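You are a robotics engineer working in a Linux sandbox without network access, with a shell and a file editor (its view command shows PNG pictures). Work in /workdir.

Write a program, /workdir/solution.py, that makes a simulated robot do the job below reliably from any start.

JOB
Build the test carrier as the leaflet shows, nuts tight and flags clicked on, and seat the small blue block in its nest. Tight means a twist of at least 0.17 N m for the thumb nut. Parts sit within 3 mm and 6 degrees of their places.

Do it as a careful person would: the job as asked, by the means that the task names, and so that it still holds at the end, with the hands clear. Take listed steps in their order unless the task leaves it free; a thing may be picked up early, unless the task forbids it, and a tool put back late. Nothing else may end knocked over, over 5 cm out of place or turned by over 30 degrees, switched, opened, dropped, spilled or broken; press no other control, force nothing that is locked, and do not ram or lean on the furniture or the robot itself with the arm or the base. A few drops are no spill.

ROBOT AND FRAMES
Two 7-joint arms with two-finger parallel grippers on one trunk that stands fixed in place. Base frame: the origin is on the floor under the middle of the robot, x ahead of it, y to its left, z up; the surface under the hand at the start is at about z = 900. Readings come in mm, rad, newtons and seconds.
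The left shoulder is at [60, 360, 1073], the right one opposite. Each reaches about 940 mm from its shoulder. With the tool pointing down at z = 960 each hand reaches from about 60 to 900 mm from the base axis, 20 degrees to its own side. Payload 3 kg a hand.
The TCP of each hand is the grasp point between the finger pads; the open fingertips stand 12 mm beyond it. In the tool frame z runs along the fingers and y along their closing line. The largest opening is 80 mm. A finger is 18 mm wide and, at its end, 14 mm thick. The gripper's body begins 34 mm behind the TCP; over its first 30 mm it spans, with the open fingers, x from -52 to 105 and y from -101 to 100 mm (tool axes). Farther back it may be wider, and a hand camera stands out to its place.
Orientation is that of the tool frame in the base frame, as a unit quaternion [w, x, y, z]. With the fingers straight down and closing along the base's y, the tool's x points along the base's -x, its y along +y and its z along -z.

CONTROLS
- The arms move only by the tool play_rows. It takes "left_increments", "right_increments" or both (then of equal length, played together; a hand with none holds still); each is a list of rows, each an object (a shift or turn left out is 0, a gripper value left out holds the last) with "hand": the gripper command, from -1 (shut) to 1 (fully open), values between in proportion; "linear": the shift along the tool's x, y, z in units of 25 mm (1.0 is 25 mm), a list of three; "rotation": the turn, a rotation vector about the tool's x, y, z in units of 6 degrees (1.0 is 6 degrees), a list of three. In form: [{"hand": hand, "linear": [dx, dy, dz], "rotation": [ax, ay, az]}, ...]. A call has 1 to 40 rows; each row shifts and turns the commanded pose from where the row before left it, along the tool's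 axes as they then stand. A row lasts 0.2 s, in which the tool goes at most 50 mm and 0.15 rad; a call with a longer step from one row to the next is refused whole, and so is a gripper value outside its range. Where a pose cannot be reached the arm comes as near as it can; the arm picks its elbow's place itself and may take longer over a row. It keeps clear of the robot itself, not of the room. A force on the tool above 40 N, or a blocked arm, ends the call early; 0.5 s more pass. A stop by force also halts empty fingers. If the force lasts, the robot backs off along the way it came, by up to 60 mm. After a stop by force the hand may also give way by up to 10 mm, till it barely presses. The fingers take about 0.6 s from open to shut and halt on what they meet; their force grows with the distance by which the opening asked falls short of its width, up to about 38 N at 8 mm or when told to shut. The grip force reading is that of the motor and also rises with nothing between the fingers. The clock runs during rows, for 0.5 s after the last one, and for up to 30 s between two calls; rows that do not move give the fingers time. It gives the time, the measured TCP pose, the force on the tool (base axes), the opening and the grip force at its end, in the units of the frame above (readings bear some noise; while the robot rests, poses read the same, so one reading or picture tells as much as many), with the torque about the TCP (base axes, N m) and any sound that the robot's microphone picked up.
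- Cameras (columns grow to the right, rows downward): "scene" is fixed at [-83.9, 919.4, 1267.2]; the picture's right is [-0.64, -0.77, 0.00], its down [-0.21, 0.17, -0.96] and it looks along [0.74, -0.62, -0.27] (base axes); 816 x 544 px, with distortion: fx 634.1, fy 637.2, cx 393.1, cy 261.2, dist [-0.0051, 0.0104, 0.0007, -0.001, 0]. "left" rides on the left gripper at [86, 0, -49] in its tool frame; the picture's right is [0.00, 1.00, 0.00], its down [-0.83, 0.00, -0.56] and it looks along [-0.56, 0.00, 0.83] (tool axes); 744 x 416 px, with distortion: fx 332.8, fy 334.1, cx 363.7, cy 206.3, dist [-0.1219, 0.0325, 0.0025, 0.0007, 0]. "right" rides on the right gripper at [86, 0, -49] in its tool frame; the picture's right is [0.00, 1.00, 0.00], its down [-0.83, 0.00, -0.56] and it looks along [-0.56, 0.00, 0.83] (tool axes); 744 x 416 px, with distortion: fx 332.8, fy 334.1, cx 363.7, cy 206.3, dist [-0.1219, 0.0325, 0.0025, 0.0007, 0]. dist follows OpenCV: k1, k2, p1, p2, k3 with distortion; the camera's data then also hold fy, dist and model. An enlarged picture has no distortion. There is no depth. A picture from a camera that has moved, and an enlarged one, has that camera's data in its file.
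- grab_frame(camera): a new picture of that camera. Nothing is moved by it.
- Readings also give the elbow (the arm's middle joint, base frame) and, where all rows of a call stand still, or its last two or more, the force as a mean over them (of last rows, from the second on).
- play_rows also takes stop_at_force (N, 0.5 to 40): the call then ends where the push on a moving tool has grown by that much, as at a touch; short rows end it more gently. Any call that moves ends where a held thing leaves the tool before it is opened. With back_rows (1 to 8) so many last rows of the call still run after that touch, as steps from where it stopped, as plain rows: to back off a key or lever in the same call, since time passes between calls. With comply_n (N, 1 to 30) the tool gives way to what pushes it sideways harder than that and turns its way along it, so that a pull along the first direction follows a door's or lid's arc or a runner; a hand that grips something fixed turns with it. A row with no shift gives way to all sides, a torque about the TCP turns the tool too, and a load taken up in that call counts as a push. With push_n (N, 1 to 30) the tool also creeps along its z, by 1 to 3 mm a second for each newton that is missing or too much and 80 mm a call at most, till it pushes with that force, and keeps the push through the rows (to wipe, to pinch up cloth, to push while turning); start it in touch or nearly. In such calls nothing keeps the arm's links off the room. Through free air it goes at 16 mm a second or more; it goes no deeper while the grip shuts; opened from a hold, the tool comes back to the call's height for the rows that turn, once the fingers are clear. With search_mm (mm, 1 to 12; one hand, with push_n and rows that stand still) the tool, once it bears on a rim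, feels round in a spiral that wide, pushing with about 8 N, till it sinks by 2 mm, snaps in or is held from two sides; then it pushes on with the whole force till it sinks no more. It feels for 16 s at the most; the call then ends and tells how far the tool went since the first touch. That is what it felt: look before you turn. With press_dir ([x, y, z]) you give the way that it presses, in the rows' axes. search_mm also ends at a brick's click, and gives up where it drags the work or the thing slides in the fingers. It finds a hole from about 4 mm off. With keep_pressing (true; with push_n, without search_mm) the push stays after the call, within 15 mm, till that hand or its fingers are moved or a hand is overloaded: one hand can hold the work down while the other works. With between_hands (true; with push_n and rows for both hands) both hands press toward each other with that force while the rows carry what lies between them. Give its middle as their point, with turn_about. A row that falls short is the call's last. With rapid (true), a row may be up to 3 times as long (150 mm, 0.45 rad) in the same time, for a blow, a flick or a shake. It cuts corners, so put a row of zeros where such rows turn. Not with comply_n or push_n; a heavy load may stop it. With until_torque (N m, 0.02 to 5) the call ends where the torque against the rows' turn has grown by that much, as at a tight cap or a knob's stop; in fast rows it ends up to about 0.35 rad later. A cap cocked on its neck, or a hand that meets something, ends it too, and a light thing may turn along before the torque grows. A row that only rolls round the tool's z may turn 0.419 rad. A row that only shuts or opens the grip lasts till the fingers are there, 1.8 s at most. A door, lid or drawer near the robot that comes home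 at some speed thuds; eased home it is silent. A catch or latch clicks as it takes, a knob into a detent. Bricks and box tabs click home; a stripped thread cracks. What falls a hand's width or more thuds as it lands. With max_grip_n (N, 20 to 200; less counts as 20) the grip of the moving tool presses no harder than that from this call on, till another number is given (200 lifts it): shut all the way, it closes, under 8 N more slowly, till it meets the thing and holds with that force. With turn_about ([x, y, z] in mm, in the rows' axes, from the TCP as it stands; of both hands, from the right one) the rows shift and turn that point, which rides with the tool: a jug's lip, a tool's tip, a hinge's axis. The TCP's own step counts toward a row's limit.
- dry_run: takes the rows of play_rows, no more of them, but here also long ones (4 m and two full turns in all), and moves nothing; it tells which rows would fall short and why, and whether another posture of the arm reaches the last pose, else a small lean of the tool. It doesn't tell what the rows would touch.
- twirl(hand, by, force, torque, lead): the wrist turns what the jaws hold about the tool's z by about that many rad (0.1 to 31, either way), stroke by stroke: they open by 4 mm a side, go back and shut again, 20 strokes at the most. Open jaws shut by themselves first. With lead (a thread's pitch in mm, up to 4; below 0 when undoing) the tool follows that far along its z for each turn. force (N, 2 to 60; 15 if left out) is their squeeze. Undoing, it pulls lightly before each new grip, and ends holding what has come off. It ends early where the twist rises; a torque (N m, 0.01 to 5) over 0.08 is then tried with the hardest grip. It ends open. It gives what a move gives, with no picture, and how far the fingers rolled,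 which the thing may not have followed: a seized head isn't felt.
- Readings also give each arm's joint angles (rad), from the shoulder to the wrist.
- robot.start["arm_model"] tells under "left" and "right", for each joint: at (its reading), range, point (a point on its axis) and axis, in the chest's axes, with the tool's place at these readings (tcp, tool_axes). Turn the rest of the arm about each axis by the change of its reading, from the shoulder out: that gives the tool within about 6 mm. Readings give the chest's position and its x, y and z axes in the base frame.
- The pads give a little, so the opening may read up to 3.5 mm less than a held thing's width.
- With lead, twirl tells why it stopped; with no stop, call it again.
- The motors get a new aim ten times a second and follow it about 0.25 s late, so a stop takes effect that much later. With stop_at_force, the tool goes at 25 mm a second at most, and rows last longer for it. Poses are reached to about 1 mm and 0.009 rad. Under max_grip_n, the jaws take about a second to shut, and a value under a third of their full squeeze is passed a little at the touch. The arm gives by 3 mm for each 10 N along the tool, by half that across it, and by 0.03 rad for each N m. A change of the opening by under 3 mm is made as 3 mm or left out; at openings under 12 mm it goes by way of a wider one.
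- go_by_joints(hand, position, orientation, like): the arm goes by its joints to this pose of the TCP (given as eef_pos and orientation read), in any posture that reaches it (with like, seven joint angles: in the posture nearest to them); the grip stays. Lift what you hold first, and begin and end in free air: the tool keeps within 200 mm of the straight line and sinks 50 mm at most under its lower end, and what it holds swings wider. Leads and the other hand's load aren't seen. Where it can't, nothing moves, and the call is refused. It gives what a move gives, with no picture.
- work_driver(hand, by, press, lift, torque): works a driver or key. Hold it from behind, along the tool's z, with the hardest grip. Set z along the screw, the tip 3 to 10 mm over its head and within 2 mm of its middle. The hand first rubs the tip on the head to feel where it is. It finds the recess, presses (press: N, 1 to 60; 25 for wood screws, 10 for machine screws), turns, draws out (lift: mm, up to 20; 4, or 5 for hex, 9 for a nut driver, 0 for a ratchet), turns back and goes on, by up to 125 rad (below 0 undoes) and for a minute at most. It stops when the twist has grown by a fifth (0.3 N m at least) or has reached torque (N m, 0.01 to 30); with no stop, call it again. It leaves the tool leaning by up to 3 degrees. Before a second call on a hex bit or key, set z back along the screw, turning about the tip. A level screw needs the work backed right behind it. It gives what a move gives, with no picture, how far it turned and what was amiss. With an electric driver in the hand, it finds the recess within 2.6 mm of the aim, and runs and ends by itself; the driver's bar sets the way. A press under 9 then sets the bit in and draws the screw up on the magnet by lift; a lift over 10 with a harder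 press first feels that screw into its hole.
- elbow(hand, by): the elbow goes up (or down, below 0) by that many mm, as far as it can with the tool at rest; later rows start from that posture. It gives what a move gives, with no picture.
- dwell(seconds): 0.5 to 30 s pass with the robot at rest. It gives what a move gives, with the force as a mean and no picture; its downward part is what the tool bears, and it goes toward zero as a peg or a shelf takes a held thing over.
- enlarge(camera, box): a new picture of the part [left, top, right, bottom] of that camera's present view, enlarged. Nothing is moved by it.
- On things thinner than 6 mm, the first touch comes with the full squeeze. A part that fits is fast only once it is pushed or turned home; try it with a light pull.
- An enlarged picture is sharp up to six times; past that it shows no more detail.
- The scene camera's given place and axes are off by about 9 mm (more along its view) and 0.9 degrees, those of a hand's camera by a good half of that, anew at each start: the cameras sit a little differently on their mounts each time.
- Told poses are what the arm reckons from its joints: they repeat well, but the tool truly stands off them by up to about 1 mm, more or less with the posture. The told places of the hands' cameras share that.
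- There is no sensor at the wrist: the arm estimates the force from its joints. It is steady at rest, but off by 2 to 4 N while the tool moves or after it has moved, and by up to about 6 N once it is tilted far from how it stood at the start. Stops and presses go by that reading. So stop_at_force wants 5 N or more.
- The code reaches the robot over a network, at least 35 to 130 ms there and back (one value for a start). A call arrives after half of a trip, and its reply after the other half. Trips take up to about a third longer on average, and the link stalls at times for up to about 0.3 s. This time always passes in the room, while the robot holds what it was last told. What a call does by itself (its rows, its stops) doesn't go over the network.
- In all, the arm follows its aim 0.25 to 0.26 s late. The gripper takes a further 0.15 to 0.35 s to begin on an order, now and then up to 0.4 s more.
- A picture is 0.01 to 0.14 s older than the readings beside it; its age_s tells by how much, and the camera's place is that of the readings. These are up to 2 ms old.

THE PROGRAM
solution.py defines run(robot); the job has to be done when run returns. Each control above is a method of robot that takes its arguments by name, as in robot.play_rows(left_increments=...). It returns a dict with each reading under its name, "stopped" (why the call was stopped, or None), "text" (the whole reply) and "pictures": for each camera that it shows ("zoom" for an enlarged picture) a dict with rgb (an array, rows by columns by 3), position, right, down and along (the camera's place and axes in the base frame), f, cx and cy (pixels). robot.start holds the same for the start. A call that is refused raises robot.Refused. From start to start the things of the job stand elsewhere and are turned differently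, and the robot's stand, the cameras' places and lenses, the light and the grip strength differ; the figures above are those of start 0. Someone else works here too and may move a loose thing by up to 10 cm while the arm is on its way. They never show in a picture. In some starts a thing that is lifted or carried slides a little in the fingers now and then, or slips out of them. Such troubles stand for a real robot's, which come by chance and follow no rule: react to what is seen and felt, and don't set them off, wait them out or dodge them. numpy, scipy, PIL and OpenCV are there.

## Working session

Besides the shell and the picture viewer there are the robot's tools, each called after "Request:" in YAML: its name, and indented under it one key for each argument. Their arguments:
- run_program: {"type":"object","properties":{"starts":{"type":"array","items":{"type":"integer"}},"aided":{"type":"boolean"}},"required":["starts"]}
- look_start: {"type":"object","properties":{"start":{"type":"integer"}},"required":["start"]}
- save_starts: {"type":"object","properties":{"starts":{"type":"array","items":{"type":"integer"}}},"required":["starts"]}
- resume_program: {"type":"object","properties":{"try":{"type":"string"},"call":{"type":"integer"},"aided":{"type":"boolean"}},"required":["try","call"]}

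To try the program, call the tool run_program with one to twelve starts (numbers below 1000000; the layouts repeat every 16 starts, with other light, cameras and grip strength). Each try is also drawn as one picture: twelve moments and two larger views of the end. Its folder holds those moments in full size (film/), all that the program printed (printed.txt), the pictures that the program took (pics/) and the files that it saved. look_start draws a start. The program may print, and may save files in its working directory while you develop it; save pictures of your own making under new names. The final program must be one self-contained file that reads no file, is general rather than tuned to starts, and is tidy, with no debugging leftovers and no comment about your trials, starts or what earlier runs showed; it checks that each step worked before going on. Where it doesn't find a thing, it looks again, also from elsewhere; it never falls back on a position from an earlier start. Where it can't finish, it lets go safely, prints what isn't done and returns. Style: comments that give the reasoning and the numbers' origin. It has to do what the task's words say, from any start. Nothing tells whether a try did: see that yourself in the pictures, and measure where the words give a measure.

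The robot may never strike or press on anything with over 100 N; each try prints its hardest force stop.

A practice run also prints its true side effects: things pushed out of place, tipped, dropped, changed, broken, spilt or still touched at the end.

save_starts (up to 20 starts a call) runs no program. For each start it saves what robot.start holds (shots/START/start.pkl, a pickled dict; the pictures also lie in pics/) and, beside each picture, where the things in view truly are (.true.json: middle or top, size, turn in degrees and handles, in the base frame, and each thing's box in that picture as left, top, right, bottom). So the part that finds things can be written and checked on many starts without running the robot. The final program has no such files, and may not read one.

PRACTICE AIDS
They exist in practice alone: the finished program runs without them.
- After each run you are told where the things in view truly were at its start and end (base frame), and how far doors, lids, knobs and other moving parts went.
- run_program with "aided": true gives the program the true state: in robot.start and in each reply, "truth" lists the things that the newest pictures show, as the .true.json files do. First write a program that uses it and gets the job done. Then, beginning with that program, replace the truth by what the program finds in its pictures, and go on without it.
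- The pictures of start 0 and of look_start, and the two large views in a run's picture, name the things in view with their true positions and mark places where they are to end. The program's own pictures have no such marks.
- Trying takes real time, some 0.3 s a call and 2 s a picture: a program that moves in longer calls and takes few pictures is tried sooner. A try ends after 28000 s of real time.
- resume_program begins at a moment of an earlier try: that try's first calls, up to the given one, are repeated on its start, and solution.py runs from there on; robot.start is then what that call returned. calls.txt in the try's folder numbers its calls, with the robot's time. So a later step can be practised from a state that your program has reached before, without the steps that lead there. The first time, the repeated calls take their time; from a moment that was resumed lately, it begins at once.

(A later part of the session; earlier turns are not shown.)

Request:
run_program:
  starts: [116,117,118,119,120,121,122,123,124,125,126,127]

```text
start 116: the program ran to its end; ended at 842 s after 415 calls; force stops 0; side effects: none; picture: runs/046_start116/film.png
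truly, at the start (base frame, mm): belt jig middle [604.0, 191.0, 935.0], turned -88.0 degrees; belt bracket middle [603.0, 311.0, 915.0], turned 13.0 degrees; carrier puck middle [797.0, 40.0, 912.0], turned -103.0 degrees; spacer middle [683.0, -1.0, 908.0], turned -111.0 degrees; washer middle [464.0, 113.0, 914.0], turned -79.0 degrees; spacer middle [472.0, 301.0, 908.0], turned 93.0 degrees; washer middle [475.0, 60.0, 914.0], turned -79.0 degrees; small block middle [580.0, -12.0, 922.0], turned 111.0 degrees; thumb nut middle [479.0, -100.0, 913.0], turned 154.0 degrees; sensor flag middle [583.0, 65.0, 913.0], turned -95.0 degrees; thumb nut middle [704.0, -163.0, 913.0], turned -127.0 degrees; sensor flag middle [611.0, -166.0, 913.0], turned 159.0 degrees; parts rest middle [603.0, 311.0, 906.0], turned 13.0 degrees; plastic cup middle [750.0, 320.0, 938.0], turned -90.0 degrees; parts rest middle [470.0, 86.0, 906.0], turned 11.0 degrees; plastic cup middle [760.0, 200.0, 938.0], turned -90.0 degrees
truly, at the end (base frame, mm): belt jig middle [604.0, 191.0, 935.0], turned -87.0 degrees; belt bracket middle [604.0, 191.0, 926.0], turned 93.0 degrees; carrier puck middle [604.0, 191.0, 956.0], turned -87.0 degrees; spacer middle [606.0, 151.0, 937.0], turned -109.0 degrees; washer middle [602.0, 230.0, 955.0], turned -78.0 degrees; spacer middle [602.0, 231.0, 937.0], turned 109.0 degrees; washer middle [606.0, 151.0, 955.0], turned -72.0 degrees; small block middle [604.0, 191.0, 976.0], turned 3.0 degrees; thumb nut middle [602.0, 231.0, 970.0], turned 169.0 degrees; sensor flag middle [564.0, 190.0, 967.0], turned -152.0 degrees; thumb nut middle [605.0, 151.0, 970.0], turned -120.0 degrees; sensor flag middle [644.0, 193.0, 967.0], turned -102.0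 degrees; carrier leaflet middle [590.0, 594.0, 1033.0], turned -85.0 degrees
truly, parts that move: main switch turns from 0 (shut) to 90 (open) degrees: 0 at the start, 0 to 0 on the way, 0 at the end; sugar syrup pump slides from 0 (shut) to 13 (open) mm: -0 at the start, -0 to -0 on the way, -0 at the end; first lane key slides from 0 (shut) to 5 (open) mm: -0 at the start, -0 to -0 on the way, -0 at the end; second lane key slides from 0 (shut) to 5 (open) mm: -0 at the start, -0 to -0 on the way, -0 at the end
Setback: the spacer has not come along.
The carrier is built, its nuts are tight, its flags clicked on, and the block is in its nest.

start 117: the program ran to its end; ended at 815 s after 403 calls; force stops 0; side effects: none; picture: runs/046_start117/film.png
truly, at the start (base frame, mm): belt jig middle [571.0, 53.0, 935.0], turned -96.0 degrees; belt bracket middle [630.0, 209.0, 915.0], turned 2.0 degrees; carrier puck middle [615.0, -105.0, 912.0], turned -90.0 degrees; spacer middle [531.0, 191.0, 908.0], turned -48.0 degrees; washer middle [465.0, 28.0, 914.0], turned -92.0 degrees; spacer middle [665.0, 134.0, 908.0], turned 9.0 degrees; washer middle [464.0, -26.0, 914.0], turned -92.0 degrees; small block middle [749.0, -37.0, 922.0], turned 94.0 degrees; thumb nut middle [641.0, -265.0, 913.0], turned -103.0 degrees; sensor flag middle [461.0, 176.0, 913.0], turned 83.0 degrees; thumb nut middle [476.0, -85.0, 913.0], turned -38.0 degrees; sensor flag middle [575.0, -259.0, 913.0], turned 49.0 degrees; carrier leaflet middle [571.0, 476.0, 1033.0], turned -83.0 degrees; parts rest middle [630.0, 209.0, 906.0], turned 2.0 degrees; parts rest middle [464.0, 1.0, 906.0], turned -2.0 degrees; spirit measure middle [760.0, 330.0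, 944.0], turned -90.0 degrees
truly, at the end (base frame, mm): belt jig middle [571.0, 53.0, 935.0], turned -96.0 degrees; belt bracket middle [572.0, 53.0, 926.0], turned 84.0 degrees; carrier puck middle [572.0, 53.0, 956.0], turned -97.0 degrees; spacer middle [567.0, 13.0, 937.0], turned -55.0 degrees; washer middle [576.0, 93.0, 955.0], turned 115.0 degrees; spacer middle [576.0, 92.0, 937.0], turned 3.0 degrees; washer middle [567.0, 13.0, 955.0], turned -98.0 degrees; small block middle [571.0, 53.0, 976.0], turned 83.0 degrees; thumb nut middle [567.0, 13.0, 970.0], turned -102.0 degrees; sensor flag middle [532.0, 57.0, 967.0], turned 17.0 degrees; thumb nut middle [576.0, 92.0, 970.0], turned -47.0 degrees; sensor flag middle [611.0, 48.0, 967.0], turned 74.0 degrees; carrier leaflet middle [571.0, 476.0, 1033.0], turned -83.0 degrees
truly, parts that move: main switch turns from 0 (shut) to 90 (open) degrees: 0 at the start, 0 to 0 on the way, 0 at the end
The carrier is built, its nuts are tight, its flags clicked on, and the block is in its nest.

start 118: the program ran to its end; ended at 701 s after 126 calls; force stops 0; side effects: none; picture: runs/046_start118/film.png
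truly, at the start (base frame, mm): belt jig middle [594.0, 76.0, 935.0], turned -105.0 degrees; belt bracket middle [568.0, 214.0, 915.0], turned 0.0 degrees; carrier puck middle [586.0, -89.0, 912.0], turned -172.0 degrees; spacer middle [770.0, 27.0, 908.0], turned -23.0 degrees; washer middle [472.0, 62.0, 914.0], turned -100.0 degrees; spacer middle [492.0, -146.0, 908.0], turned 49.0 degrees; washer middle [462.0, 9.0, 914.0], turned -100.0 degrees; small block middle [808.0, -48.0, 922.0], turned -18.0 degrees; thumb nut middle [719.0, -72.0, 913.0], turned -36.0 degrees; sensor flag middle [463.0, -39.0, 913.0], turned -26.0 degrees; thumb nut middle [555.0, -247.0, 913.0], turned -99.0 degrees; sensor flag middle [671.0, -169.0, 913.0], turned -12.0 degrees; parts rest middle [568.0, 214.0, 906.0], turned 0.0 degrees; carrier leaflet middle [577.0, 464.0, 1033.0], turned -88.0 degrees; parts rest middle [467.0, 36.0, 906.0], turned -10.0 degrees; plastic cup middle [750.0, 220.0, 938.0], turned -90.0 degrees
truly, at the end (base frame, mm): belt jig middle [594.0, 76.0, 935.0], turned -105.0 degrees; belt bracket middle [555.0, 254.0, 905.0], turned -15.0 degrees; carrier puck middle [586.0, -89.0, 912.0], turned -172.0 degrees; spacer middle [770.0, 27.0, 908.0], turned -23.0 degrees; washer middle [472.0, 62.0, 914.0], turned -100.0 degrees; spacer middle [492.0, -146.0, 908.0], turned 49.0 degrees; washer middle [462.0, 9.0, 914.0], turned -100.0 degrees; small block middle [808.0, -48.0, 922.0], turned -18.0 degrees; thumb nut middle [719.0, -72.0, 913.0], turned -36.0 degrees; sensor flag middle [463.0, -39.0, 913.0], turned -26.0 degrees; thumb nut middle [555.0, -247.0, 913.0], turned -99.0 degrees; sensor flag middle [671.0, -169.0, 913.0], turned -12.0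 degrees; carrier leaflet middle [577.0, 464.0, 1033.0], turned -88.0 degrees
truly, parts that move: main switch turns from 0 (shut) to 90 (open) degrees: 0 at the start, 0 to 0 on the way, 0 at the end
Setback: the bracket has not come along.
Setback: there is no room to grasp the bracket.
Setback: there is no room to grasp the bracket.
Setback: there is no room to grasp the bracket.
Setback: there is no room to grasp the bracket.
Setback: there is no room to grasp the bracket.
Setback: there is no room to grasp the bracket.
Setback: there is no room to grasp the bracket.
Setback: there is no room to grasp the bracket.
Setback: there is no room to grasp the bracket.
Setback: there is no room to grasp the bracket.
Setback: there is no room to grasp the bracket.
Stopped: the bracket could not be put in its place. Not done: bracket, spacer, spacer, puck, washer, washer, thumb nut, thumb nut, flag, flag, block.

start 119: the program ran to its end; ended at 797 s after 389 calls; force stops 0; side effects: none; picture: runs/046_start119/film.png
truly, at the start (base frame, mm): belt jig middle [611.0, 164.0, 935.0], turned 170.0 degrees; belt bracket middle [605.0, 261.0, 915.0], turned -6.0 degrees; carrier puck middle [657.0, -97.0, 912.0], turned 68.0 degrees; spacer middle [546.0, -68.0, 908.0], turned 31.0 degrees; washer middle [482.0, 194.0, 914.0], turned -103.0 degrees; spacer middle [495.0, 85.0, 908.0], turned -135.0 degrees; washer middle [470.0, 142.0, 914.0], turned -103.0 degrees; small block middle [660.0, 57.0, 922.0], turned -111.0 degrees; thumb nut middle [646.0, -254.0, 913.0], turned 148.0 degrees; sensor flag middle [557.0, 25.0, 913.0], turned -21.0 degrees; thumb nut middle [532.0, -212.0, 913.0], turned 3.0 degrees; sensor flag middle [470.0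, -219.0, 913.0], turned -80.0 degrees; carrier leaflet middle [570.0, 537.0, 1033.0], turned -83.0 degrees; parts rest middle [605.0, 261.0, 906.0], turned -6.0 degrees; spirit measure middle [760.0, 380.0, 944.0], turned -90.0 degrees; plastic cup middle [750.0, 270.0, 938.0], turned -90.0 degrees
truly, at the end (base frame, mm): belt jig middle [611.0, 164.0, 935.0], turned 170.0 degrees; belt bracket middle [610.0, 164.0, 926.0], turned -10.0 degrees; carrier puck middle [611.0, 164.0, 956.0], turned 170.0 degrees; washer middle [571.0, 171.0, 955.0], turned -171.0 degrees; spacer middle [572.0, 170.0, 937.0], turned -129.0 degrees; small block middle [611.0, 164.0, 976.0], turned 170.0 degrees; thumb nut middle [650.0, 157.0, 970.0], turned 153.0 degrees; sensor flag middle [604.0, 124.0, 967.0], turned 13.0 degrees; thumb nut middle [571.0, 170.0, 970.0], turned 12.0 degrees; sensor flag middle [618.0, 203.0, 967.0], turned -90.0 degrees; carrier leaflet middle [570.0, 537.0, 1033.0], turned -83.0 degrees
truly, parts that move: main switch turns from 0 (shut) to 90 (open) degrees: 0 at the start, 0 to 0 on the way, 0 at the end; first lane key slides from 0 (shut) to 5 (open) mm: -0 at the start, -0 to -0 on the way, -0 at the end; second lane key slides from 0 (shut) to 5 (open) mm: -0 at the start, -0 to -0 on the way, -0 at the end
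The carrier is built, its nuts are tight, its flags clicked on, and the block is in its nest.

start 120: the program ran to its end; ended at 633 s after 257 calls; force stops 0; side effects: none; picture: runs/046_start120/film.png
truly, at the start (base frame, mm): belt jig middle [618.0, 201.0, 935.0], turned -84.0 degrees; belt bracket middle [684.0, 345.0, 915.0], turned -28.0 degrees; carrier puck middle [665.0, 45.0, 912.0], turned -90.0 degrees; spacer middle [593.0, 365.0, 908.0], turned -102.0 degrees; washer middle [512.0, 280.0, 914.0], turned -75.0 degrees; spacer middle [522.0, 112.0, 908.0], turned -139.0 degrees; washer middle [526.0, 228.0, 914.0], turned -75.0 degrees; small block middle [727.0, 186.0, 922.0], turned -4.0 degrees; thumb nut middle [796.0, 130.0, 913.0], turned -113.0 degrees; sensor flag middle [539.0, 68.0, 913.0], turned 152.0 degrees; thumb nut middle [710.0, 245.0, 913.0], turned -112.0 degrees; sensor flag middle [676.0, -158.0, 913.0], turned -72.0 degrees; parts rest middle [519.0, 254.0, 906.0], turned 15.0 degrees; carrier leaflet middle [615.0, 644.0, 1033.0], turned -84.0 degrees; parts rest middle [684.0, 345.0, 906.0], turned -28.0 degrees
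truly, at the end (base frame, mm): belt jig middle [618.0, 201.0, 935.0], turned -84.0 degrees; belt bracket middle [618.0, 202.0, 926.0], turned -84.0 degrees; carrier puck middle [618.0, 201.0, 957.0], turned -84.0 degrees; spacer middle [614.0, 241.0, 937.0], turned -111.0 degrees; washer middle [622.0, 161.0, 955.0], turned -84.0 degrees; spacer middle [623.0, 161.0, 937.0], turned -130.0 degrees; washer middle [614.0, 240.0, 955.0], turned -99.0 degrees; small block middle [727.0, 186.0, 922.0], turned -4.0 degrees; thumb nut middle [796.0, 130.0, 913.0], turned -113.0 degrees; sensor flag middle [539.0, 68.0, 913.0], turned 152.0 degrees; thumb nut middle [710.0, 245.0, 913.0], turned -112.0 degrees; sensor flag middle [676.0, -158.0, 913.0], turned -72.0 degrees; carrier leaflet middle [615.0, 644.0, 1033.0], turned -84.0 degrees
truly, parts that move: main switch turns from 0 (shut) to 90 (open) degrees: 0 at the start, 0 to 0 on the way, 0 at the end; first lane key slides from 0 (shut) to 5 (open) mm: -0 at the start, -0 to -0 on the way, -0 at the end; second lane key slides from 0 (shut) to 5 (open) mm: -0 at the start, -0 to -0 on the way, -0 at the end
Stopped: the washer is nowhere to be seen. Not done: washer, thumb nut, thumb nut, flag, flag, block.

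start 121: the program ran to its end; ended at 780 s after 390 calls; force stops 0; side effects: none; picture: runs/046_start121/film.png
truly, at the start (base frame, mm): belt jig middle [475.0, 48.0, 935.0], turned 87.0 degrees; belt bracket middle [526.0, 176.0, 915.0], turned -9.0 degrees; carrier puck middle [450.0, -112.0, 912.0], turned 1.0 degrees; spacer middle [618.0, -235.0, 908.0], turned -54.0 degrees; washer middle [368.0, 125.0, 914.0], turned -84.0 degrees; spacer middle [529.0, -222.0, 908.0], turned 70.0 degrees; washer middle [373.0, 72.0, 914.0], turned -84.0 degrees; small block middle [744.0, -105.0, 922.0], turned -88.0 degrees; thumb nut middle [526.0, -307.0, 913.0], turned -75.0 degrees; sensor flag middle [595.0, -28.0, 913.0], turned 24.0 degrees; thumb nut middle [394.0, -193.0, 913.0], turned -99.0 degrees; sensor flag middle [581.0, -178.0, 913.0], turned 133.0 degrees; plastic cup middle [650.0, 170.0, 938.0], turned -90.0 degrees; spirit measure middle [660.0, 280.0, 944.0], turned -90.0 degrees; parts rest middle [526.0, 176.0, 906.0], turned -9.0 degrees; sugar syrup pump middle [872.0, 150.0, 1115.0], slid to -0.0 (shut 0.0, open 13.0)
truly, at the end (base frame, mm): belt jig middle [475.0, 48.0, 935.0], turned 87.0 degrees; belt bracket middle [475.0, 48.0, 926.0], turned 87.0 degrees; carrier puck middle [475.0, 48.0, 956.0], turned 87.0 degrees; spacer middle [473.0, 8.0, 937.0], turned -26.0 degrees; washer middle [473.0, 9.0, 955.0], turned -93.0 degrees; spacer middle [477.0, 88.0, 937.0], turned 97.0 degrees; washer middle [477.0, 87.0, 955.0], turned -116.0 degrees; small block middle [475.0, 48.0, 976.0], turned -93.0 degrees; thumb nut middle [473.0, 8.0, 970.0], turned -57.0 degrees; sensor flag middle [435.0, 50.0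, 967.0], turned 6.0 degrees; thumb nut middle [477.0, 88.0, 970.0], turned -92.0 degrees; sensor flag middle [515.0, 46.0, 967.0], turned 158.0 degrees; carrier leaflet middle [477.0, 461.0, 1033.0], turned -84.0 degrees
truly, parts that move: sugar syrup pump slides from 0 (shut) to 13 (open) mm: -0 at the start, -0 to -0 on the way, -0 at the end; main switch turns from 0 (shut) to 90 (open) degrees: 0 at the start, 0 to 0 on the way, 0 at the end
The carrier is built, its nuts are tight, its flags clicked on, and the block is in its nest.

start 122: the program ran to its end; ended at 847 s after 401 calls; force stops 0; side effects: none; picture: runs/046_start122/film.png
truly, at the start (base frame, mm): belt jig middle [672.0, 73.0, 935.0], turned 86.0 degrees; belt bracket middle [560.0, 248.0, 915.0], turned -27.0 degrees; carrier puck middle [574.0, -92.0, 912.0], turned 78.0 degrees; spacer middle [730.0, 183.0, 908.0], turned 86.0 degrees; washer middle [562.0, 168.0, 914.0], turned -93.0 degrees; spacer middle [845.0, 72.0, 908.0], turned 154.0 degrees; washer middle [559.0, 114.0, 914.0], turned -93.0 degrees; small block middle [769.0, 38.0, 922.0], turned -11.0 degrees; thumb nut middle [642.0, -204.0, 913.0], turned 8.0 degrees; sensor flag middle [720.0, -37.0, 913.0], turned -110.0 degrees; thumb nut middle [672.0, -48.0, 913.0], turned -14.0 degrees; sensor flag middle [552.0, 56.0, 913.0], turned -61.0 degrees; parts rest middle [560.0, 248.0, 906.0], turned -27.0 degrees; parts rest middle [560.0, 141.0, 906.0], turned -3.0 degrees; carrier leaflet middle [629.0, 528.0, 1033.0], turned -90.0 degrees; main switch middle [491.0, 100.0, 770.0], turned to 0.0 degrees (shut 0.0, open 90.0)
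truly, at the end (base frame, mm): belt jig middle [672.0, 73.0, 935.0], turned 86.0 degrees; belt bracket middle [671.0, 73.0, 926.0], turned -94.0 degrees; carrier puck middle [672.0, 74.0, 956.0], turned 86.0 degrees; spacer middle [674.0, 113.0, 937.0], turned 97.0 degrees; washer middle [669.0, 33.0, 955.0], turned -94.0 degrees; spacer middle [668.0, 33.0, 937.0], turned 152.0 degrees; washer middle [674.0, 113.0, 955.0], turned -110.0 degrees; small block middle [672.0, 74.0, 976.0], turned 86.0 degrees; thumb nut middle [669.0, 33.0, 970.0], turned -4.0 degrees; sensor flag middle [712.0, 71.0, 967.0], turned -174.0 degrees; thumb nut middle [675.0, 113.0, 970.0], turned -25.0 degrees; sensor flag middle [632.0, 76.0, 967.0], turned -110.0 degrees; carrier leaflet middle [629.0, 528.0, 1033.0], turned -90.0 degrees
truly, parts that move: main switch turns from 0 (shut) to 90 (open) degrees: 0 at the start, 0 to 0 on the way, 0 at the end; sugar syrup pump slides from 0 (shut) to 13 (open) mm: -0 at the start, -0 to -0 on the way, -0 at the end
The carrier is built, its nuts are tight, its flags clicked on, and the block is in its nest.

start 123: the program ran to its end; ended at 859 s after 397 calls; force stops 0; side effects: none; picture: runs/046_start123/film.png
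truly, at the start (base frame, mm): belt jig middle [531.0, 176.0, 935.0], turned -91.0 degrees; belt bracket middle [579.0, 306.0, 915.0], turned -30.0 degrees; carrier puck middle [705.0, 51.0, 912.0], turned -64.0 degrees; spacer middle [425.0, 27.0, 908.0], turned 140.0 degrees; washer middle [433.0, 142.0, 914.0], turned -88.0 degrees; spacer middle [569.0, 3.0, 908.0], turned 10.0 degrees; washer middle [435.0, 88.0, 914.0], turned -88.0 degrees; small block middle [485.0, 4.0, 922.0], turned -96.0 degrees; thumb nut middle [702.0, -143.0, 913.0], turned -99.0 degrees; sensor flag middle [621.0, 146.0, 913.0], turned 51.0 degrees; thumb nut middle [604.0, -102.0, 913.0], turned 71.0 degrees; sensor flag middle [435.0, -113.0, 913.0], turned -54.0 degrees; parts rest middle [579.0, 306.0, 906.0], turned -30.0 degrees; plastic cup middle [700.0, 320.0, 938.0], turned -90.0 degrees; carrier leaflet middle [524.0, 604.0, 1033.0], turned -84.0 degrees; plastic cup middle [710.0, 200.0, 938.0], turned -90.0 degrees
truly, at the end (base frame, mm): belt jig middle [531.0, 176.0, 935.0], turned -91.0 degrees; belt bracket middle [531.0, 175.0, 926.0], turned -91.0 degrees; carrier puck middle [531.0, 176.0, 956.0], turned -92.0 degrees; washer middle [532.0, 215.0, 955.0], turned -62.0 degrees; spacer middle [532.0, 216.0, 937.0], turned 23.0 degrees; washer middle [530.0, 136.0, 955.0], turned -78.0 degrees; small block middle [531.0, 177.0, 976.0], turned -1.0 degrees; thumb nut middle [530.0, 136.0, 970.0], turned -94.0 degrees; sensor flag middle [491.0, 177.0, 967.0], turned 38.0 degrees; thumb nut middle [532.0, 216.0, 970.0], turned 82.0 degrees; sensor flag middle [571.0, 175.0, 967.0], turned -40.0 degrees; carrier leaflet middle [524.0, 604.0, 1033.0], turned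 -84.0 degrees
truly, parts that move: sugar syrup pump slides from 0 (shut) to 13 (open) mm: -0 at the start, -0 to -0 on the way, -0 at the end; main switch turns from 0 (shut) to 90 (open) degrees: 0 at the start, 0 to 0 on the way, 0 at the end; first lane key slides from 0 (shut) to 5 (open) mm: -0 at the start, -0 to -0 on the way, -0 at the end
Setback: the flag has moved.
The carrier is built, its nuts are tight, its flags clicked on, and the block is in its nest.

start 124: the program ran to its end; ended at 916 s after 436 calls; force stops 0; side effects: none; picture: runs/046_start124/film.png
truly, at the start (base frame, mm): belt jig middle [576.0, 80.0, 935.0], turned -93.0 degrees; belt bracket middle [545.0, 222.0, 915.0], turned -29.0 degrees; carrier puck middle [748.0, -36.0, 912.0], turned -15.0 degrees; spacer middle [663.0, 121.0, 908.0], turned 82.0 degrees; washer middle [481.0, 150.0, 914.0], turned -89.0 degrees; spacer middle [464.0, -34.0, 908.0], turned -176.0 degrees; washer middle [482.0, 96.0, 914.0], turned -89.0 degrees; small block middle [573.0, -164.0, 922.0], turned -74.0 degrees; thumb nut middle [685.0, -255.0, 913.0], turned -179.0 degrees; sensor flag middle [602.0, -105.0, 913.0], turned 118.0 degrees; thumb nut middle [820.0, -207.0, 913.0], turned 21.0 degrees; sensor flag middle [623.0, -39.0, 913.0], turned 67.0 degrees; carrier leaflet middle [586.0, 516.0, 1033.0], turned -87.0 degrees; parts rest middle [545.0, 222.0, 906.0], turned -29.0 degrees; plastic cup middle [750.0, 220.0, 938.0], turned -90.0 degrees; parts rest middle [482.0, 123.0, 906.0], turned 1.0 degrees
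truly, at the end (base frame, mm): belt jig middle [575.0, 79.0, 935.0], turned -95.0 degrees; belt bracket middle [575.0, 79.0, 926.0], turned -95.0 degrees; carrier puck middle [575.0, 78.0, 956.0], turned 85.0 degrees; spacer middle [578.0, 119.0, 937.0], turned 77.0 degrees; washer middle [571.0, 39.0, 955.0], turned -110.0 degrees; spacer middle [572.0, 39.0, 937.0], turned -166.0 degrees; washer middle [578.0, 119.0, 955.0], turned -125.0 degrees; small block middle [574.0, 79.0, 976.0], turned -5.0 degrees; thumb nut middle [578.0, 118.0, 970.0], turned -163.0 degrees; sensor flag middle [535.0, 81.0, 967.0], turned 97.0 degrees; thumb nut middle [572.0, 39.0, 970.0], turned 21.0 degrees; sensor flag middle [615.0, 75.0, 967.0], turned -13.0 degrees; carrier leaflet middle [586.0, 516.0, 1033.0], turned -87.0 degrees
truly, parts that move: main switch turns from 0 (shut) to 90 (open) degrees: 0 at the start, 0 to 0 on the way, 0 at the end; sugar syrup pump slides from 0 (shut) to 13 (open) mm: -0 at the start, -0 to -0 on the way, -0 at the end; first lane key slides from 0 (shut) to 5 (open) mm: -0 at the start, -0 to -0 on the way, -0 at the end; first cup carrier slides from 0 (shut) to 395 (open) mm: 0 at the start, 0 to 0 on the way, 0 at the end
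Setback: the bracket does not go on.
Setback: the puck does not go on.
The carrier is built, its nuts are tight, its flags clicked on, and the block is in its nest.

start 125: the program ran to its end; ended at 989 s after 465 calls; force stops 0; side effects: none; picture: runs/046_start125/film.png
truly, at the start (base frame, mm): belt jig middle [551.0, 84.0, 935.0], turned 12.0 degrees; belt bracket middle [492.0, 197.0, 915.0], turned -14.0 degrees; carrier puck middle [506.0, -190.0, 912.0], turned 101.0 degrees; spacer middle [505.0, -37.0, 908.0], turned -165.0 degrees; washer middle [423.0, 76.0, 914.0], turned -103.0 degrees; spacer middle [709.0, -13.0, 908.0], turned 4.0 degrees; washer middle [412.0, 23.0, 914.0], turned -103.0 degrees; small block middle [802.0, 50.0, 922.0], turned 18.0 degrees; thumb nut middle [775.0, -248.0, 913.0], turned -105.0 degrees; sensor flag middle [763.0, -57.0, 913.0], turned -167.0 degrees; thumb nut middle [631.0, -128.0, 913.0], turned 0.0 degrees; sensor flag middle [408.0, -151.0, 913.0], turned -37.0 degrees; plastic cup middle [700.0, 220.0, 938.0], turned -90.0 degrees; spirit measure middle [710.0, 330.0, 944.0], turned -90.0 degrees; plastic cup middle [710.0, 100.0, 938.0], turned -90.0 degrees; sugar syrup pump middle [922.0, 200.0, 1115.0], slid to -0.0 (shut 0.0, open 13.0)
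truly, at the end (base frame, mm): belt jig middle [551.0, 84.0, 935.0], turned 12.0 degrees; belt bracket middle [551.0, 85.0, 926.0], turned 12.0 degrees; carrier puck middle [551.0, 85.0, 956.0], turned -167.0 degrees; spacer middle [590.0, 93.0, 937.0], turned -168.0 degrees; washer middle [590.0, 93.0, 955.0], turned -152.0 degrees; spacer middle [512.0, 76.0, 937.0], turned 17.0 degrees; small block middle [550.0, 85.0, 976.0], turned 12.0 degrees; thumb nut middle [512.0, 76.0, 970.0], turned 51.0 degrees; sensor flag middle [560.0, 46.0, 967.0], turned -124.0 degrees; thumb nut middle [590.0, 93.0, 970.0], turned -19.0 degrees; sensor flag middle [542.0, 124.0, 967.0], turned -24.0 degrees; carrier leaflet middle [539.0, 502.0, 1033.0], turned -87.0 degrees
truly, parts that move: sugar syrup pump slides from 0 (shut) to 13 (open) mm: -0 at the start, -0 to -0 on the way, -0 at the end; main switch turns from 0 (shut) to 90 (open) degrees: 0 at the start, 0 to 0 on the way, 0 at the end; first cup carrier slides from 0 (shut) to 395 (open) mm: 0 at the start, 0 to 0 on the way, 0 at the end
Setback: a part has slipped out of the right hand.
The carrier is built, its nuts are tight, its flags clicked on, and the block is in its nest.

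start 126: the program ran to its end; ended at 828 s after 411 calls; force stops 0; side effects: none; picture: runs/046_start126/film.png
truly, at the start (base frame, mm): belt jig middle [474.0, 139.0, 935.0], turned -100.0 degrees; belt bracket middle [416.0, 275.0, 915.0], turned -10.0 degrees; carrier puck middle [781.0, -11.0, 912.0], turned -72.0 degrees; spacer middle [399.0, 24.0, 908.0], turned 41.0 degrees; washer middle [366.0, 131.0, 914.0], turned -90.0 degrees; spacer middle [429.0, -34.0, 908.0], turned -37.0 degrees; washer middle [366.0, 77.0, 914.0], turned -90.0 degrees; small block middle [592.0, 107.0, 922.0], turned 100.0 degrees; thumb nut middle [406.0, -103.0, 913.0], turned 178.0 degrees; sensor flag middle [682.0, 86.0, 913.0], turned -46.0 degrees; thumb nut middle [516.0, -151.0, 913.0], turned 64.0 degrees; sensor flag middle [511.0, -217.0, 913.0], turned 43.0 degrees; parts rest middle [416.0, 275.0, 906.0], turned -10.0 degrees; plastic cup middle [650.0, 320.0, 938.0], turned -90.0 degrees; parts rest middle [366.0, 104.0, 906.0], turned 0.0 degrees; plastic cup middle [660.0, 200.0, 938.0], turned -90.0 degrees
truly, at the end (base frame, mm): belt jig middle [474.0, 139.0, 935.0], turned -100.0 degrees; belt bracket middle [473.0, 139.0, 926.0], turned -100.0 degrees; carrier puck middle [474.0, 139.0, 956.0], turned -100.0 degrees; spacer middle [481.0, 179.0, 937.0], turned 46.0 degrees; washer middle [481.0, 178.0, 955.0], turned 107.0 degrees; spacer middle [467.0, 100.0, 937.0], turned -31.0 degrees; washer middle [467.0, 99.0, 955.0], turned -85.0 degrees; small block middle [474.0, 139.0, 976.0], turned 170.0 degrees; thumb nut middle [481.0, 179.0, 970.0], turned -170.0 degrees; sensor flag middle [435.0, 146.0, 967.0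], turned -116.0 degrees; thumb nut middle [467.0, 100.0, 970.0], turned 65.0 degrees; sensor flag middle [513.0, 132.0, 967.0], turned 63.0 degrees; carrier leaflet middle [467.0, 558.0, 1033.0], turned -84.0 degrees; parts rest middle [416.0, 275.0, 906.0], turned -10.0 degrees
truly, parts that move: sugar syrup pump slides from 0 (shut) to 13 (open) mm: -0 at the start, -0 to -0 on the way, -0 at the end; main switch turns from 0 (shut) to 90 (open) degrees: 0 at the start, 0 to 0 on the way, 0 at the end; first lane key slides from 0 (shut) to 5 (open) mm: -0 at the start, -0 to -0 on the way, -0 at the end; second lane key slides from 0 (shut) to 5 (open) mm: -0 at the start, -0 to -0 on the way, -0 at the end
The carrier is built, its nuts are tight, its flags clicked on, and the block is in its nest.

start 127: the program ran to its end; ended at 891 s after 415 calls; force stops 0; side effects: none; picture: runs/046_start127/film.png
truly, at the start (base frame, mm): belt jig middle [623.0, 32.0, 935.0], turned -100.0 degrees; belt bracket middle [561.0, 160.0, 915.0], turned -14.0 degrees; carrier puck middle [706.0, -183.0, 912.0], turned -153.0 degrees; spacer middle [867.0, -71.0, 908.0], turned -64.0 degrees; washer middle [527.0, 31.0, 914.0], turned -106.0 degrees; spacer middle [547.0, -78.0, 908.0], turned -4.0 degrees; washer middle [513.0, -21.0, 914.0], turned -106.0 degrees; small block middle [769.0, -61.0, 922.0], turned 68.0 degrees; thumb nut middle [501.0, -179.0, 913.0], turned -165.0 degrees; sensor flag middle [732.0, 87.0, 913.0], turned 70.0 degrees; thumb nut middle [572.0, -144.0, 913.0], turned 106.0 degrees; sensor flag middle [605.0, -309.0, 913.0], turned 57.0 degrees; carrier leaflet middle [624.0, 427.0, 1033.0], turned -87.0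 degrees; parts rest middle [520.0, 5.0, 906.0], turned -16.0 degrees; parts rest middle [561.0, 160.0, 906.0], turned -14.0 degrees; spirit measure middle [810.0, 280.0, 944.0], turned -90.0 degrees
truly, at the end (base frame, mm): belt jig middle [623.0, 32.0, 935.0], turned -100.0 degrees; belt bracket middle [624.0, 31.0, 926.0], turned 80.0 degrees; carrier puck middle [623.0, 32.0, 956.0], turned -100.0 degrees; spacer middle [616.0, -8.0, 937.0], turned -69.0 degrees; washer middle [616.0, -8.0, 955.0], turned -114.0 degrees; spacer middle [630.0, 71.0, 937.0], turned 17.0 degrees; washer middle [630.0, 70.0, 955.0], turned -85.0 degrees; small block middle [623.0, 32.0, 976.0], turned 80.0 degrees; thumb nut middle [617.0, -8.0, 970.0], turned -180.0 degrees; sensor flag middle [583.0, 38.0, 967.0], turned -120.0 degrees; thumb nut middle [630.0, 71.0, 970.0], turned 110.0 degrees; sensor flag middle [662.0, 25.0, 967.0], turned 92.0 degrees; carrier leaflet middle [624.0, 427.0, 1033.0], turned -87.0 degrees
truly, parts that move: main switch turns from 0 (shut) to 90 (open) degrees: 0 at the start, 0 to 0 on the way, 0 at the end; sugar syrup pump slides from 0 (shut) to 13 (open) mm: -0 at the start, -0 to -0 on the way, -0 at the end
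The carrier is built, its nuts are tight, its flags clicked on, and the block is in its nest.
```

```bash
cd /workdir; ls runs/046_start120/pics | wc -l; ls runs/046_start120/pics | head -8; grep -n "enlarge" runs/046_start120/calls.txt | sed -n '45,70p' | cut -c1-100; head -3 runs/046_start120/calls.txt | cut -c1-200; cat src/30_vision.py
```

```text
180
000_left.json
000_left.png
000_right.json
000_right.png
000_scene.json
000_scene.png
006_zoom.json
006_zoom.png
160:160 350.8 s enlarge
165:165 359.1 s enlarge
167:167 362.2 s enlarge
174:174 371.0 s enlarge
176:176 372.8 s enlarge
178:178 375.9 s enlarge
180:180 379.4 s enlarge
182:182 381.6 s enlarge
184:184 389.1 s enlarge
186:186 395.0 s enlarge
188:188 405.4 s enlarge
192:192 418.9 s enlarge
194:194 422.2 s enlarge
196:196 429.5 s enlarge
198:198 433.0 s enlarge
201:201 444.0 s enlarge
203:203 454.8 s enlarge
205:205 462.3 s enlarge
207:207 468.0 s enlarge
209:209 478.1 s enlarge
211:211 481.2 s enlarge
213:213 486.4 s enlarge
215:215 498.2 s enlarge
217:217 502.6 s enlarge
219:219 505.6 s enlarge
221:221 514.3 s enlarge
1 1.2 s play_rows
2 2.5 s play_rows
3 6.3 s play_rows
# -------------------------------------------------------------------------------------- seeing

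CAMERA_SLANT = 34   # a hand's camera looks this far off the fingers' direction
# A thing matches with 0.8 to 1 if its pose is right and it shows well, with about 0.5 if it is
# there but a little different, and with up to 0.3 if it is not there at all.
SURE_MATCH, GOOD_MATCH, PRESENT = 0.78, 0.62, 0.42


def nominal_mount():
    """A hand camera's pose in the tool frame as the robot's description gives it."""
    mount = shift(86, 0, -49)
    mount[:3, :3] = unit(np.array([[0, 1, 0], [-0.83, 0, -0.56], [-0.56, 0, 0.83]])).T
    return mount


def sample(image, pixels):
    pixels = pixels.astype(np.float32)
    return cv2.remap(image, pixels[..., 0], pixels[..., 1], cv2.INTER_LINEAR, borderMode=cv2.BORDER_REPLICATE)


class View:
    """An undistorted picture from a hand camera, with the tool's pose when it was taken."""

    def __init__(self, picture, tool, camera, opening):
        self.tool, self.camera = tool, camera
        self.fingers = Thing(fingers(round(opening, 1)), tool)
        self.lens = np.array([[picture['f'], 0, picture['cx']], [0, picture['f'], picture['cy']], [0, 0, 1]])
        self.image = cv2.GaussianBlur(picture['rgb'].astype(np.float32), (0, 0), 0.8) + 12   # never black

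    @property
    def pose(self):
        return self.tool @ self.camera.local

    def project(self, points):
        """Pixels and depths of points of the base frame."""
        local = apply(inverse(self.pose), points) @ self.lens.T
        return local[:, :2] / np.maximum(local[:, 2:], 1e-3), local[:, 2]

    def rays(self, pixels):
        return np.c_[pixels, np.ones(len(pixels))] @ np.linalg.inv(self.lens).T @ self.pose[:3, :3].T

    def hidden(self, points, things, grow):
        hidden = np.zeros(len(points), bool)
        for thing in things:
            hidden |= thing.hides(points, self.pose[:3, 3], grow)
        return hidden

    def visible_edges(self, thing, others):
        """Places, directions and kinds of those edge points of a thing that this picture shows."""
        edges = carried(thing.pose, thing.shape.seen_from(apply(inverse(thing.pose), self.pose[:3, 3])))
        points, along = edges[:, :3], edges[:, 3:6]
        pixels, depth = self.project(points)
        shown = (depth > 20) & (pixels > 4).all(1) & (pixels < np.array(self.image.shape[1::-1]) - 5).all(1)
        shown &= np.linalg.norm(np.cross(unit(points - self.pose[:3, 3]), along), axis=1) > 0.15   # not end-on
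        lifted = points + 2 * unit(self.pose[:3, 3] - points)   # clear of what the thing stands on
        shown &= ~self.hidden(lifted, [t for t in (self.fingers, *others) if t is not thing], 0.7)
        return points[shown], along[shown], edges[shown, 6]

    def trace(self, points, along, kinds, reach):
        """Looks across each expected edge point, up to reach mm either way, for the real edge.
        Gives the normal of the plane through the eye and that edge, the size of a pixel there,
        and whether there is an edge at all."""
        pixels, depth = self.project(points)
        ahead = unit(self.project(points + 0.1 * along)[0] - pixels)
        across = np.c_[ahead[:, 1], -ahead[:, 0]]
        size = depth / self.lens[0, 0]
        span = max(2.5, reach / np.median(size))
        offsets = np.arange(-int(span) - 4, int(span) + 4.1, 0.5)
        spots = pixels[:, None] + across[:, None] * offsets[:, None]
        profile = np.mean([sample(self.image, spots + k * ahead[:, None]) for k in range(-2, 3)], 0)
        profile /= profile.mean((1, 2), keepdims=True)   # contrast counts, not the light's strength
        step = np.linalg.norm(np.gradient(profile, 0.5, axis=1), axis=2) / np.sqrt(3)
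        width = max(1.5, 0.8 / np.median(size))
        ridge = gaussian_filter1d(profile.mean(2), width, axis=1, order=2) * 2 * width
        response = np.where((kinds == DARK_LINE)[:, None], ridge, step)
        peaks = (response == maximum_filter(response, (1, 3))) & (np.abs(offsets) <= span)
        # The root lets a faint edge where it is expected win over a bold one farther off.
        best = (np.sqrt(np.maximum(response, 0)) * np.exp(-(offsets / span) ** 2) * peaks).argmax(1)
        best, rows = np.clip(best, 1, len(offsets) - 2), np.arange(len(points))
        before, peak, after = (response[rows, best + k] for k in (-1, 0, 1))
        found = offsets[best] + 0.25 * (before - after) / np.minimum(before - 2 * peak + after, -1e-9)
        is_edge = peaks[rows, best] & (peak > 0.012)   # about three times the pictures' grain
        return unit(np.cross(self.rays(pixels + found[:, None] * across), along)), size, is_edge


def fit(sightings, freedom, reaches, others=()):
    """Moves things and cameras till the things' edges lie on those in the pictures.

    sightings: pairs of a view and a thing in it. freedom: for each thing or camera that may move,
    how far it may be off along and about its own x, y and z. reaches: how far edges are looked
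    for, in one round after another. Gives the share of the edge points that match in the end."""
    loose = list(freedom)
    spread = np.concatenate([np.r_[freedom[t][:3], np.radians(freedom[t][3:])] for t in loose]) + 1e-6
    moved = np.zeros(len(spread))
    for reach in (*reaches, reaches[-1]):
        misses, slopes, sizes, expected = [], [], [], 0
        for view, thing in sightings:
            points, along, kinds = view.visible_edges(thing, others)
            if len(points) < 6:
                continue
            expected += len(points)
            normals, size, is_edge = view.trace(points, along, kinds, reach)
            points, normals = points[is_edge], normals[is_edge]
            slope = np.zeros((len(points), len(loose), 6))
            for mover, pose, sign in [(t, t.pose, 1) for t in thing.carriers()] + [(view.camera, view.pose, -1)]:
                if mover in freedom:
                    own = normals @ pose[:3, :3]
                    slope[:, loose.index(mover)] = sign * np.c_[own, np.cross(apply(inverse(pose), points), own)]
            misses.append(((points - view.pose[:3, 3]) * normals).sum(1))
            slopes.append(slope.reshape(len(points), len(spread)))
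            sizes.append(size[is_edge])
        if expected < 12:
            return 0.0
        miss, slope = np.concatenate(misses), np.vstack(slopes)
        noise = np.hypot(0.15, 0.35 * np.concatenate(sizes))   # the shape's own error and the picture's
        step = np.zeros(len(spread))
        for tolerance in (reach, reach / 2, reach / 4, reach / 8):
            weight = 1 / (1 + ((miss + slope @ step) / np.maximum(1.5 * noise, tolerance)) ** 2) ** 2
            weight /= 4 * noise ** 2   # neighbouring points err alike: about four count as one
            step = -np.linalg.solve((slope.T * weight) @ slope + np.diag(spread ** -2),
                                    (slope.T * weight) @ miss + moved / spread ** 2)
        moved += step
        for mover, change in zip(loose, step.reshape(-1, 6)):
            mover.local = mover.local @ twist(change)
    return np.sum(np.abs(miss + slope @ step) < 2.5 * noise) / expected


def is_in_view(thing, views, others):
    """Whether the views would show enough of a thing to tell if it is there."""
    return sum(len(view.visible_edges(thing, others)[0]) for view in views) >= 20


def settle(thing, views, others, reach=4.0, rings=2):
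    """Slides a thing that rests on something level into the place where the views show it. From
    over 2 mm off a fit may catch on the wrong edges, so it starts anew from rings round about."""
    def attempt(start):
        frame = Thing(None, shift(*start[:3, 3]))
        thing.put(start, frame)
        freedom = {frame: (reach, reach, 0.5, 0, 0, 4)}   # the camera's height is a little uncertain too
        match = fit([(view, thing) for view in views], freedom, (reach, reach * 0.6, reach * 0.35), others)
        return match, raised(thing.pose, start[2, 3] - thing.pose[2, 3])

    first = thing.pose
    match, pose = attempt(first)
    for ring in range(1, rings + 1):
        if match < SURE_MATCH:
            steps = [turn('z', angle)[:2, 0] * 3.5 * ring for angle in range(0, 360, 60 // ring)]
            best = max((attempt(shift(*step) @ first) for step in steps), key=lambda result: result[0])
            match, pose = best if best[0] >= SURE_MATCH else (match, pose)
    thing.put(pose)
    return match


def lean(thing, views, others, level_match):
    """Tilts a thing, if the views clearly show that it leans on something. Gives the match."""
    level, middle = thing.pose, shift(*thing.middle())
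    results = [(level_match + 0.1, level_match, level)]
    for tilt in [np.eye(4)] + [turn(axis, 15 * s) for axis in 'xy' for s in SIDES]:
        frame = Thing(None, middle)
        thing.put(middle @ tilt @ inverse(middle) @ level, frame)
        match = fit([(view, thing) for view in views], {frame: (3, 3, 3, 10, 10, 4)}, (4, 2.5, 1.5, 1), others)
        if thing.pose[:3, 2] @ level[:3, 2] < np.cos(np.radians(4)) and thing.can_rest(others):
            results.append((match, match, thing.pose))
    _, match, pose = max(results, key=lambda result: result[0])
    if not thing.shape.period and abs(pose[2, 2]) < 0.99:   # a round thing keeps its y level
        pose = pose @ turn('z', heading(-pose[2]))
    thing.put(pose)
    return match


def find_fingers(views):
    """Corrects a camera's place on its mount by where it sees the hand's own fingers. Of all
    places within four times its stated error, that one wins at which it is dark inside the pads'
    borders and light outside. Darkness counts more, as the grey shanks have light outside too."""
    view = views[0]
    brightest = cv2.GaussianBlur(np.max([v.image.mean(2) for v in views], 0), (0, 0), 1.5)
    edges, mount = view.fingers.shape.edges, view.camera.local
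    inward = 1.2 * unit(np.cross(edges[:, :3] - mount[:3, 3], edges[:, 3:6]))
    ticks = [np.arange(-most, most + 1, 1.25) for most in (12.5, 12.5, 25)]
    errors, score = np.stack(np.meshgrid(*ticks), -1).reshape(-1, 1, 3), 0
    for side, weight in ((1, -1.5), (-1, 1)):
        local = (apply(inverse(mount), edges[:, :3] + side * inward) - errors) @ view.lens.T
        score += weight * np.log(sample(brightest, local[..., :2] / local[..., 2:])).mean(1)
    view.camera.local = mount @ shift(*errors[score.argmax(), 0])
    return fit([(v, v.fingers) for v in views], {view.camera: (3, 3, 3, 0.3, 0.3, 0.3)}, (2, 1, 0.6))


class Overhead:
    """Several views laid over one another as seen from straight above. For a chosen height, what
    lies at that height falls on the same spot in all of them, and everything else is smeared."""
    CELL = 2   # mm

    def __init__(self, views, x, y, others):
        self.views, self.others, self.layers = views, others, {}
        self.corner = np.array([x[0], y[0]])
        self.size = int((x[1] - x[0]) / self.CELL), int((y[1] - y[0]) / self.CELL)
        self.cells = np.stack(np.meshgrid(*map(np.arange, self.size)), -1) * self.CELL + self.corner
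        self.sources = [self.source(view) for view in views]

    def source(self, view):
        """The picture's logarithm, balanced to the pale counter, and where it shows the counter."""
        height, width = view.image.shape[:2]
        pixels = np.stack(np.meshgrid(np.arange(2, width, 4), np.arange(2, height, 4)), -1)
        rays, eye = view.rays(pixels.reshape(-1, 2)), view.pose[:3, 3]
        floor = eye + rays * (COUNTER + 10 - eye[2]) / np.minimum(rays[:, 2:], -1e-3)
        free = ~view.hidden(floor, [view.fingers], 3) & ~view.hidden(floor, self.others, 1)
        free = cv2.resize(free.reshape(pixels.shape[:2]).astype(np.float32), (width, height))
        image = np.log(view.image)
        flat = image[::4, ::4].reshape(-1, 3)
        return image - np.median(flat[flat.sum(1) > np.median(flat.sum(1))], 0), free

    def layer(self, z):
        """At height z: the edges (their doubled direction as a complex number, so that light on
        dark counts like dark on light), the mean colour, and how many views show each cell."""
        if z not in self.layers:
            edges, colour, count = 0, 0, 0
            fine = (self.size[0] * self.CELL, self.size[1] * self.CELL)
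            first = self.corner - (self.CELL - 1) / 2
            for view, (image, free) in zip(self.views, self.sources):
                plane = view.lens @ (inverse(view.pose) @ shift(*first, z))[:3, [0, 1, 3]]
                flags = cv2.INTER_LINEAR | cv2.WARP_INVERSE_MAP
                flat = cv2.warpPerspective(image, plane, fine, flags=flags, borderMode=cv2.BORDER_REPLICATE)
                shown = self.coarse(cv2.warpPerspective(free, plane, fine, flags=flags)) > 0.99
                dx, dy = (cv2.Sobel(flat, -1, *order, scale=1 / 8) for order in ((1, 0), (0, 1)))
                xx, yy, xy = (self.coarse(product).mean(2) for product in (dx * dx, dy * dy, dx * dy))
                # A step of 1.5 % per mm counts half: less is grain or a soft shadow.
                edges = edges + shown * (yy - xx - 2j * xy) / (xx + yy + 0.015 ** 2)
                colour = colour + shown[..., None] * self.coarse(flat)
                count = count + shown
            self.layers[z] = edges / np.maximum(count, 1), colour / np.maximum(count, 1)[..., None], count
        return self.layers[z]

    def coarse(self, image):
        return cv2.resize(image, self.size, interpolation=cv2.INTER_AREA)

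    def gather(self, image, points, weights):
        """For each cell, the weighted sum of the image at these offsets from it."""
        reach = int(np.abs(points).max() / self.CELL) + 2
        kernel = np.zeros((2 * reach + 1,) * 2, np.float32)
        column, row = (points / self.CELL + reach).T
        for up, right in itertools.product((0, 1), repeat=2):
            share = np.abs(1 - up - row % 1) * np.abs(1 - right - column % 1)
            np.add.at(kernel, (row.astype(int) + up, column.astype(int) + right), weights * share)
        return cv2.filter2D(image.astype(np.float32), -1, kernel, borderType=cv2.BORDER_CONSTANT)

    def edge_score(self, shape, stance):
        """How well the shape's edges, as seen from above, match at each cell: up to 1."""
        edges = carried(stance, shape.seen_from(apply(inverse(stance), (0.1, 0.1, 1e5))))
        edges = edges[np.abs(edges[:, 5]) < 0.6]   # steep ones show as points
        points, doubled = edges[:, :3], np.exp(2j * np.radians(heading(edges[:, 3:5].T)))
        heights, score = self.CELL * np.round(points[:, 2] / self.CELL), 0
        for z in np.unique(heights):
            field, here = self.layer(z)[0], heights == z
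            score = score + self.gather(field.real, points[here, :2], doubled[here].real)
            score = score + self.gather(field.imag, points[here, :2], doubled[here].imag)
        return score / len(points)

    def paint_score(self, shape, stance):
        """How much more of the shape's colour there is in its place than round about: up to 1."""
        points = apply(stance, shape.points)
        red, green, blue = np.moveaxis(self.layer(self.CELL * np.round(points[:, 2].mean() / self.CELL))[1], -1, 0)
        paint = np.clip(PAINTS[shape.paint](red - green, green - blue, (red + green + blue) / 3), 0, 1)
        inner = points[:, :2] * 0.7
        outer = points[:, :2] + unit(points[:, :2]) * (8 + shape.height / 2)
        outer = outer[shape.solids[0].distance(apply(inverse(stance), np.c_[outer, points[:, 2]])) > 6]
        return self.gather(paint, inner, 1 / len(inner)) - self.gather(paint, outer, 1 / len(outer))

    def candidates(self, shape, stance, yaws=None):
        """Poses of a shape that stands like stance, the likeliest first, each with its score."""
        if yaws is None:   # steps that move the shape's far points by less than two cells
            period = shape.period or (360 if abs(stance[2, 2]) < 0.99 else 1)
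            yaws = np.arange(0, period, min(15, 200 / shape.radius))
        best, best_yaw = np.full(self.size[::-1], -9.0), np.zeros(self.size[::-1])
        for yaw in yaws:
            turned = turn('z', yaw) @ stance
            score = self.edge_score(shape, turned)
            if shape.paint:
                score = (score + self.paint_score(shape, turned)) / 2
            best_yaw[score > best] = yaw
            best = np.maximum(best, score)
        rows, columns = np.nonzero((best == maximum_filter(best, 9)) & (best > 0.25))
        order = np.argsort(-best[rows, columns])
        for cell in zip(rows[order], columns[order]):
            yield shift(*self.cells[cell]) @ turn('z', best_yaw[cell]) @ stance, best[cell]

    def bare_counter(self, things):
        """Places on the bare counter, 20 mm apart, and points all along its bounds: its edge, the drip
        trays and all else that is not plain and pale. Among these things there is only counter."""
        edges, colour, count = self.layer(COUNTER)
        bare = np.uint8((np.abs(colour).max(2) < 0.3) & (np.abs(edges) < 0.35) & (count > 0))
        places = np.int32([(thing.pose[:2, 3] - self.corner) / self.CELL for thing in things])
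        cv2.fillConvexPoly(bare, cv2.convexHull(places), 1)
        inner = binary_erosion(bare)
        return self.cells[::10, ::10][inner[::10, ::10]], self.cells[bare > inner]

    def find(self, shape, count, known, stances=None, may_lean=False, yaws=None, least=1.15):
        """Up to count things of this shape besides the known ones. Each is judged by its score
        and the share of its edges that match; real parts get 1.3 to 1.8 in all."""
        def is_possible(guess):
            return guess[0].can_rest(known) if may_lean else not any(map(guess[0].overlaps, known))

        def ranked(entries):
            return sorted(entries, key=lambda entry: -entry[0] - entry[1])

        found, things = [], []
        for stance in stances or [shift(z=COUNTER)]:
            guesses = ((Thing(shape, pose), score) for pose, score in self.candidates(shape, stance, yaws))
            for thing, score in itertools.islice(filter(is_possible, guesses), count + 2):
                found.append((score, settle(thing, self.views, known, max(4.0, shape.radius / 30), 0), thing))
        if may_lean:
            found = [(score, lean(thing, self.views, known, match), thing) for score, match, thing in ranked(found)[:6]]
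        for score, match, thing in ranked(found):
            if score + match >= least and not any(map(thing.overlaps, things + known)):
                things.append(thing)
        return things[:count]


# How surely a colour is a part's, from the logarithms of red over green, green over blue and the
# brightness, all against the counter's. The limits lie midway between the parts' colours.
PAINTS = {
    'orange': lambda rg, gb, light: np.minimum((rg - 0.25) / 0.15, (gb - 0.2) / 0.2),
    'brass': lambda rg, gb, light: np.minimum((0.4 - rg) / 0.1, (gb - 0.2) / 0.25),
    'blue': lambda rg, gb, light: (-rg - 0.35) / 0.25,
    'black': lambda rg, gb, light: np.minimum((-light - 0.4) / 0.4, (0.45 - np.hypot(rg, gb)) / 0.2),
}
```

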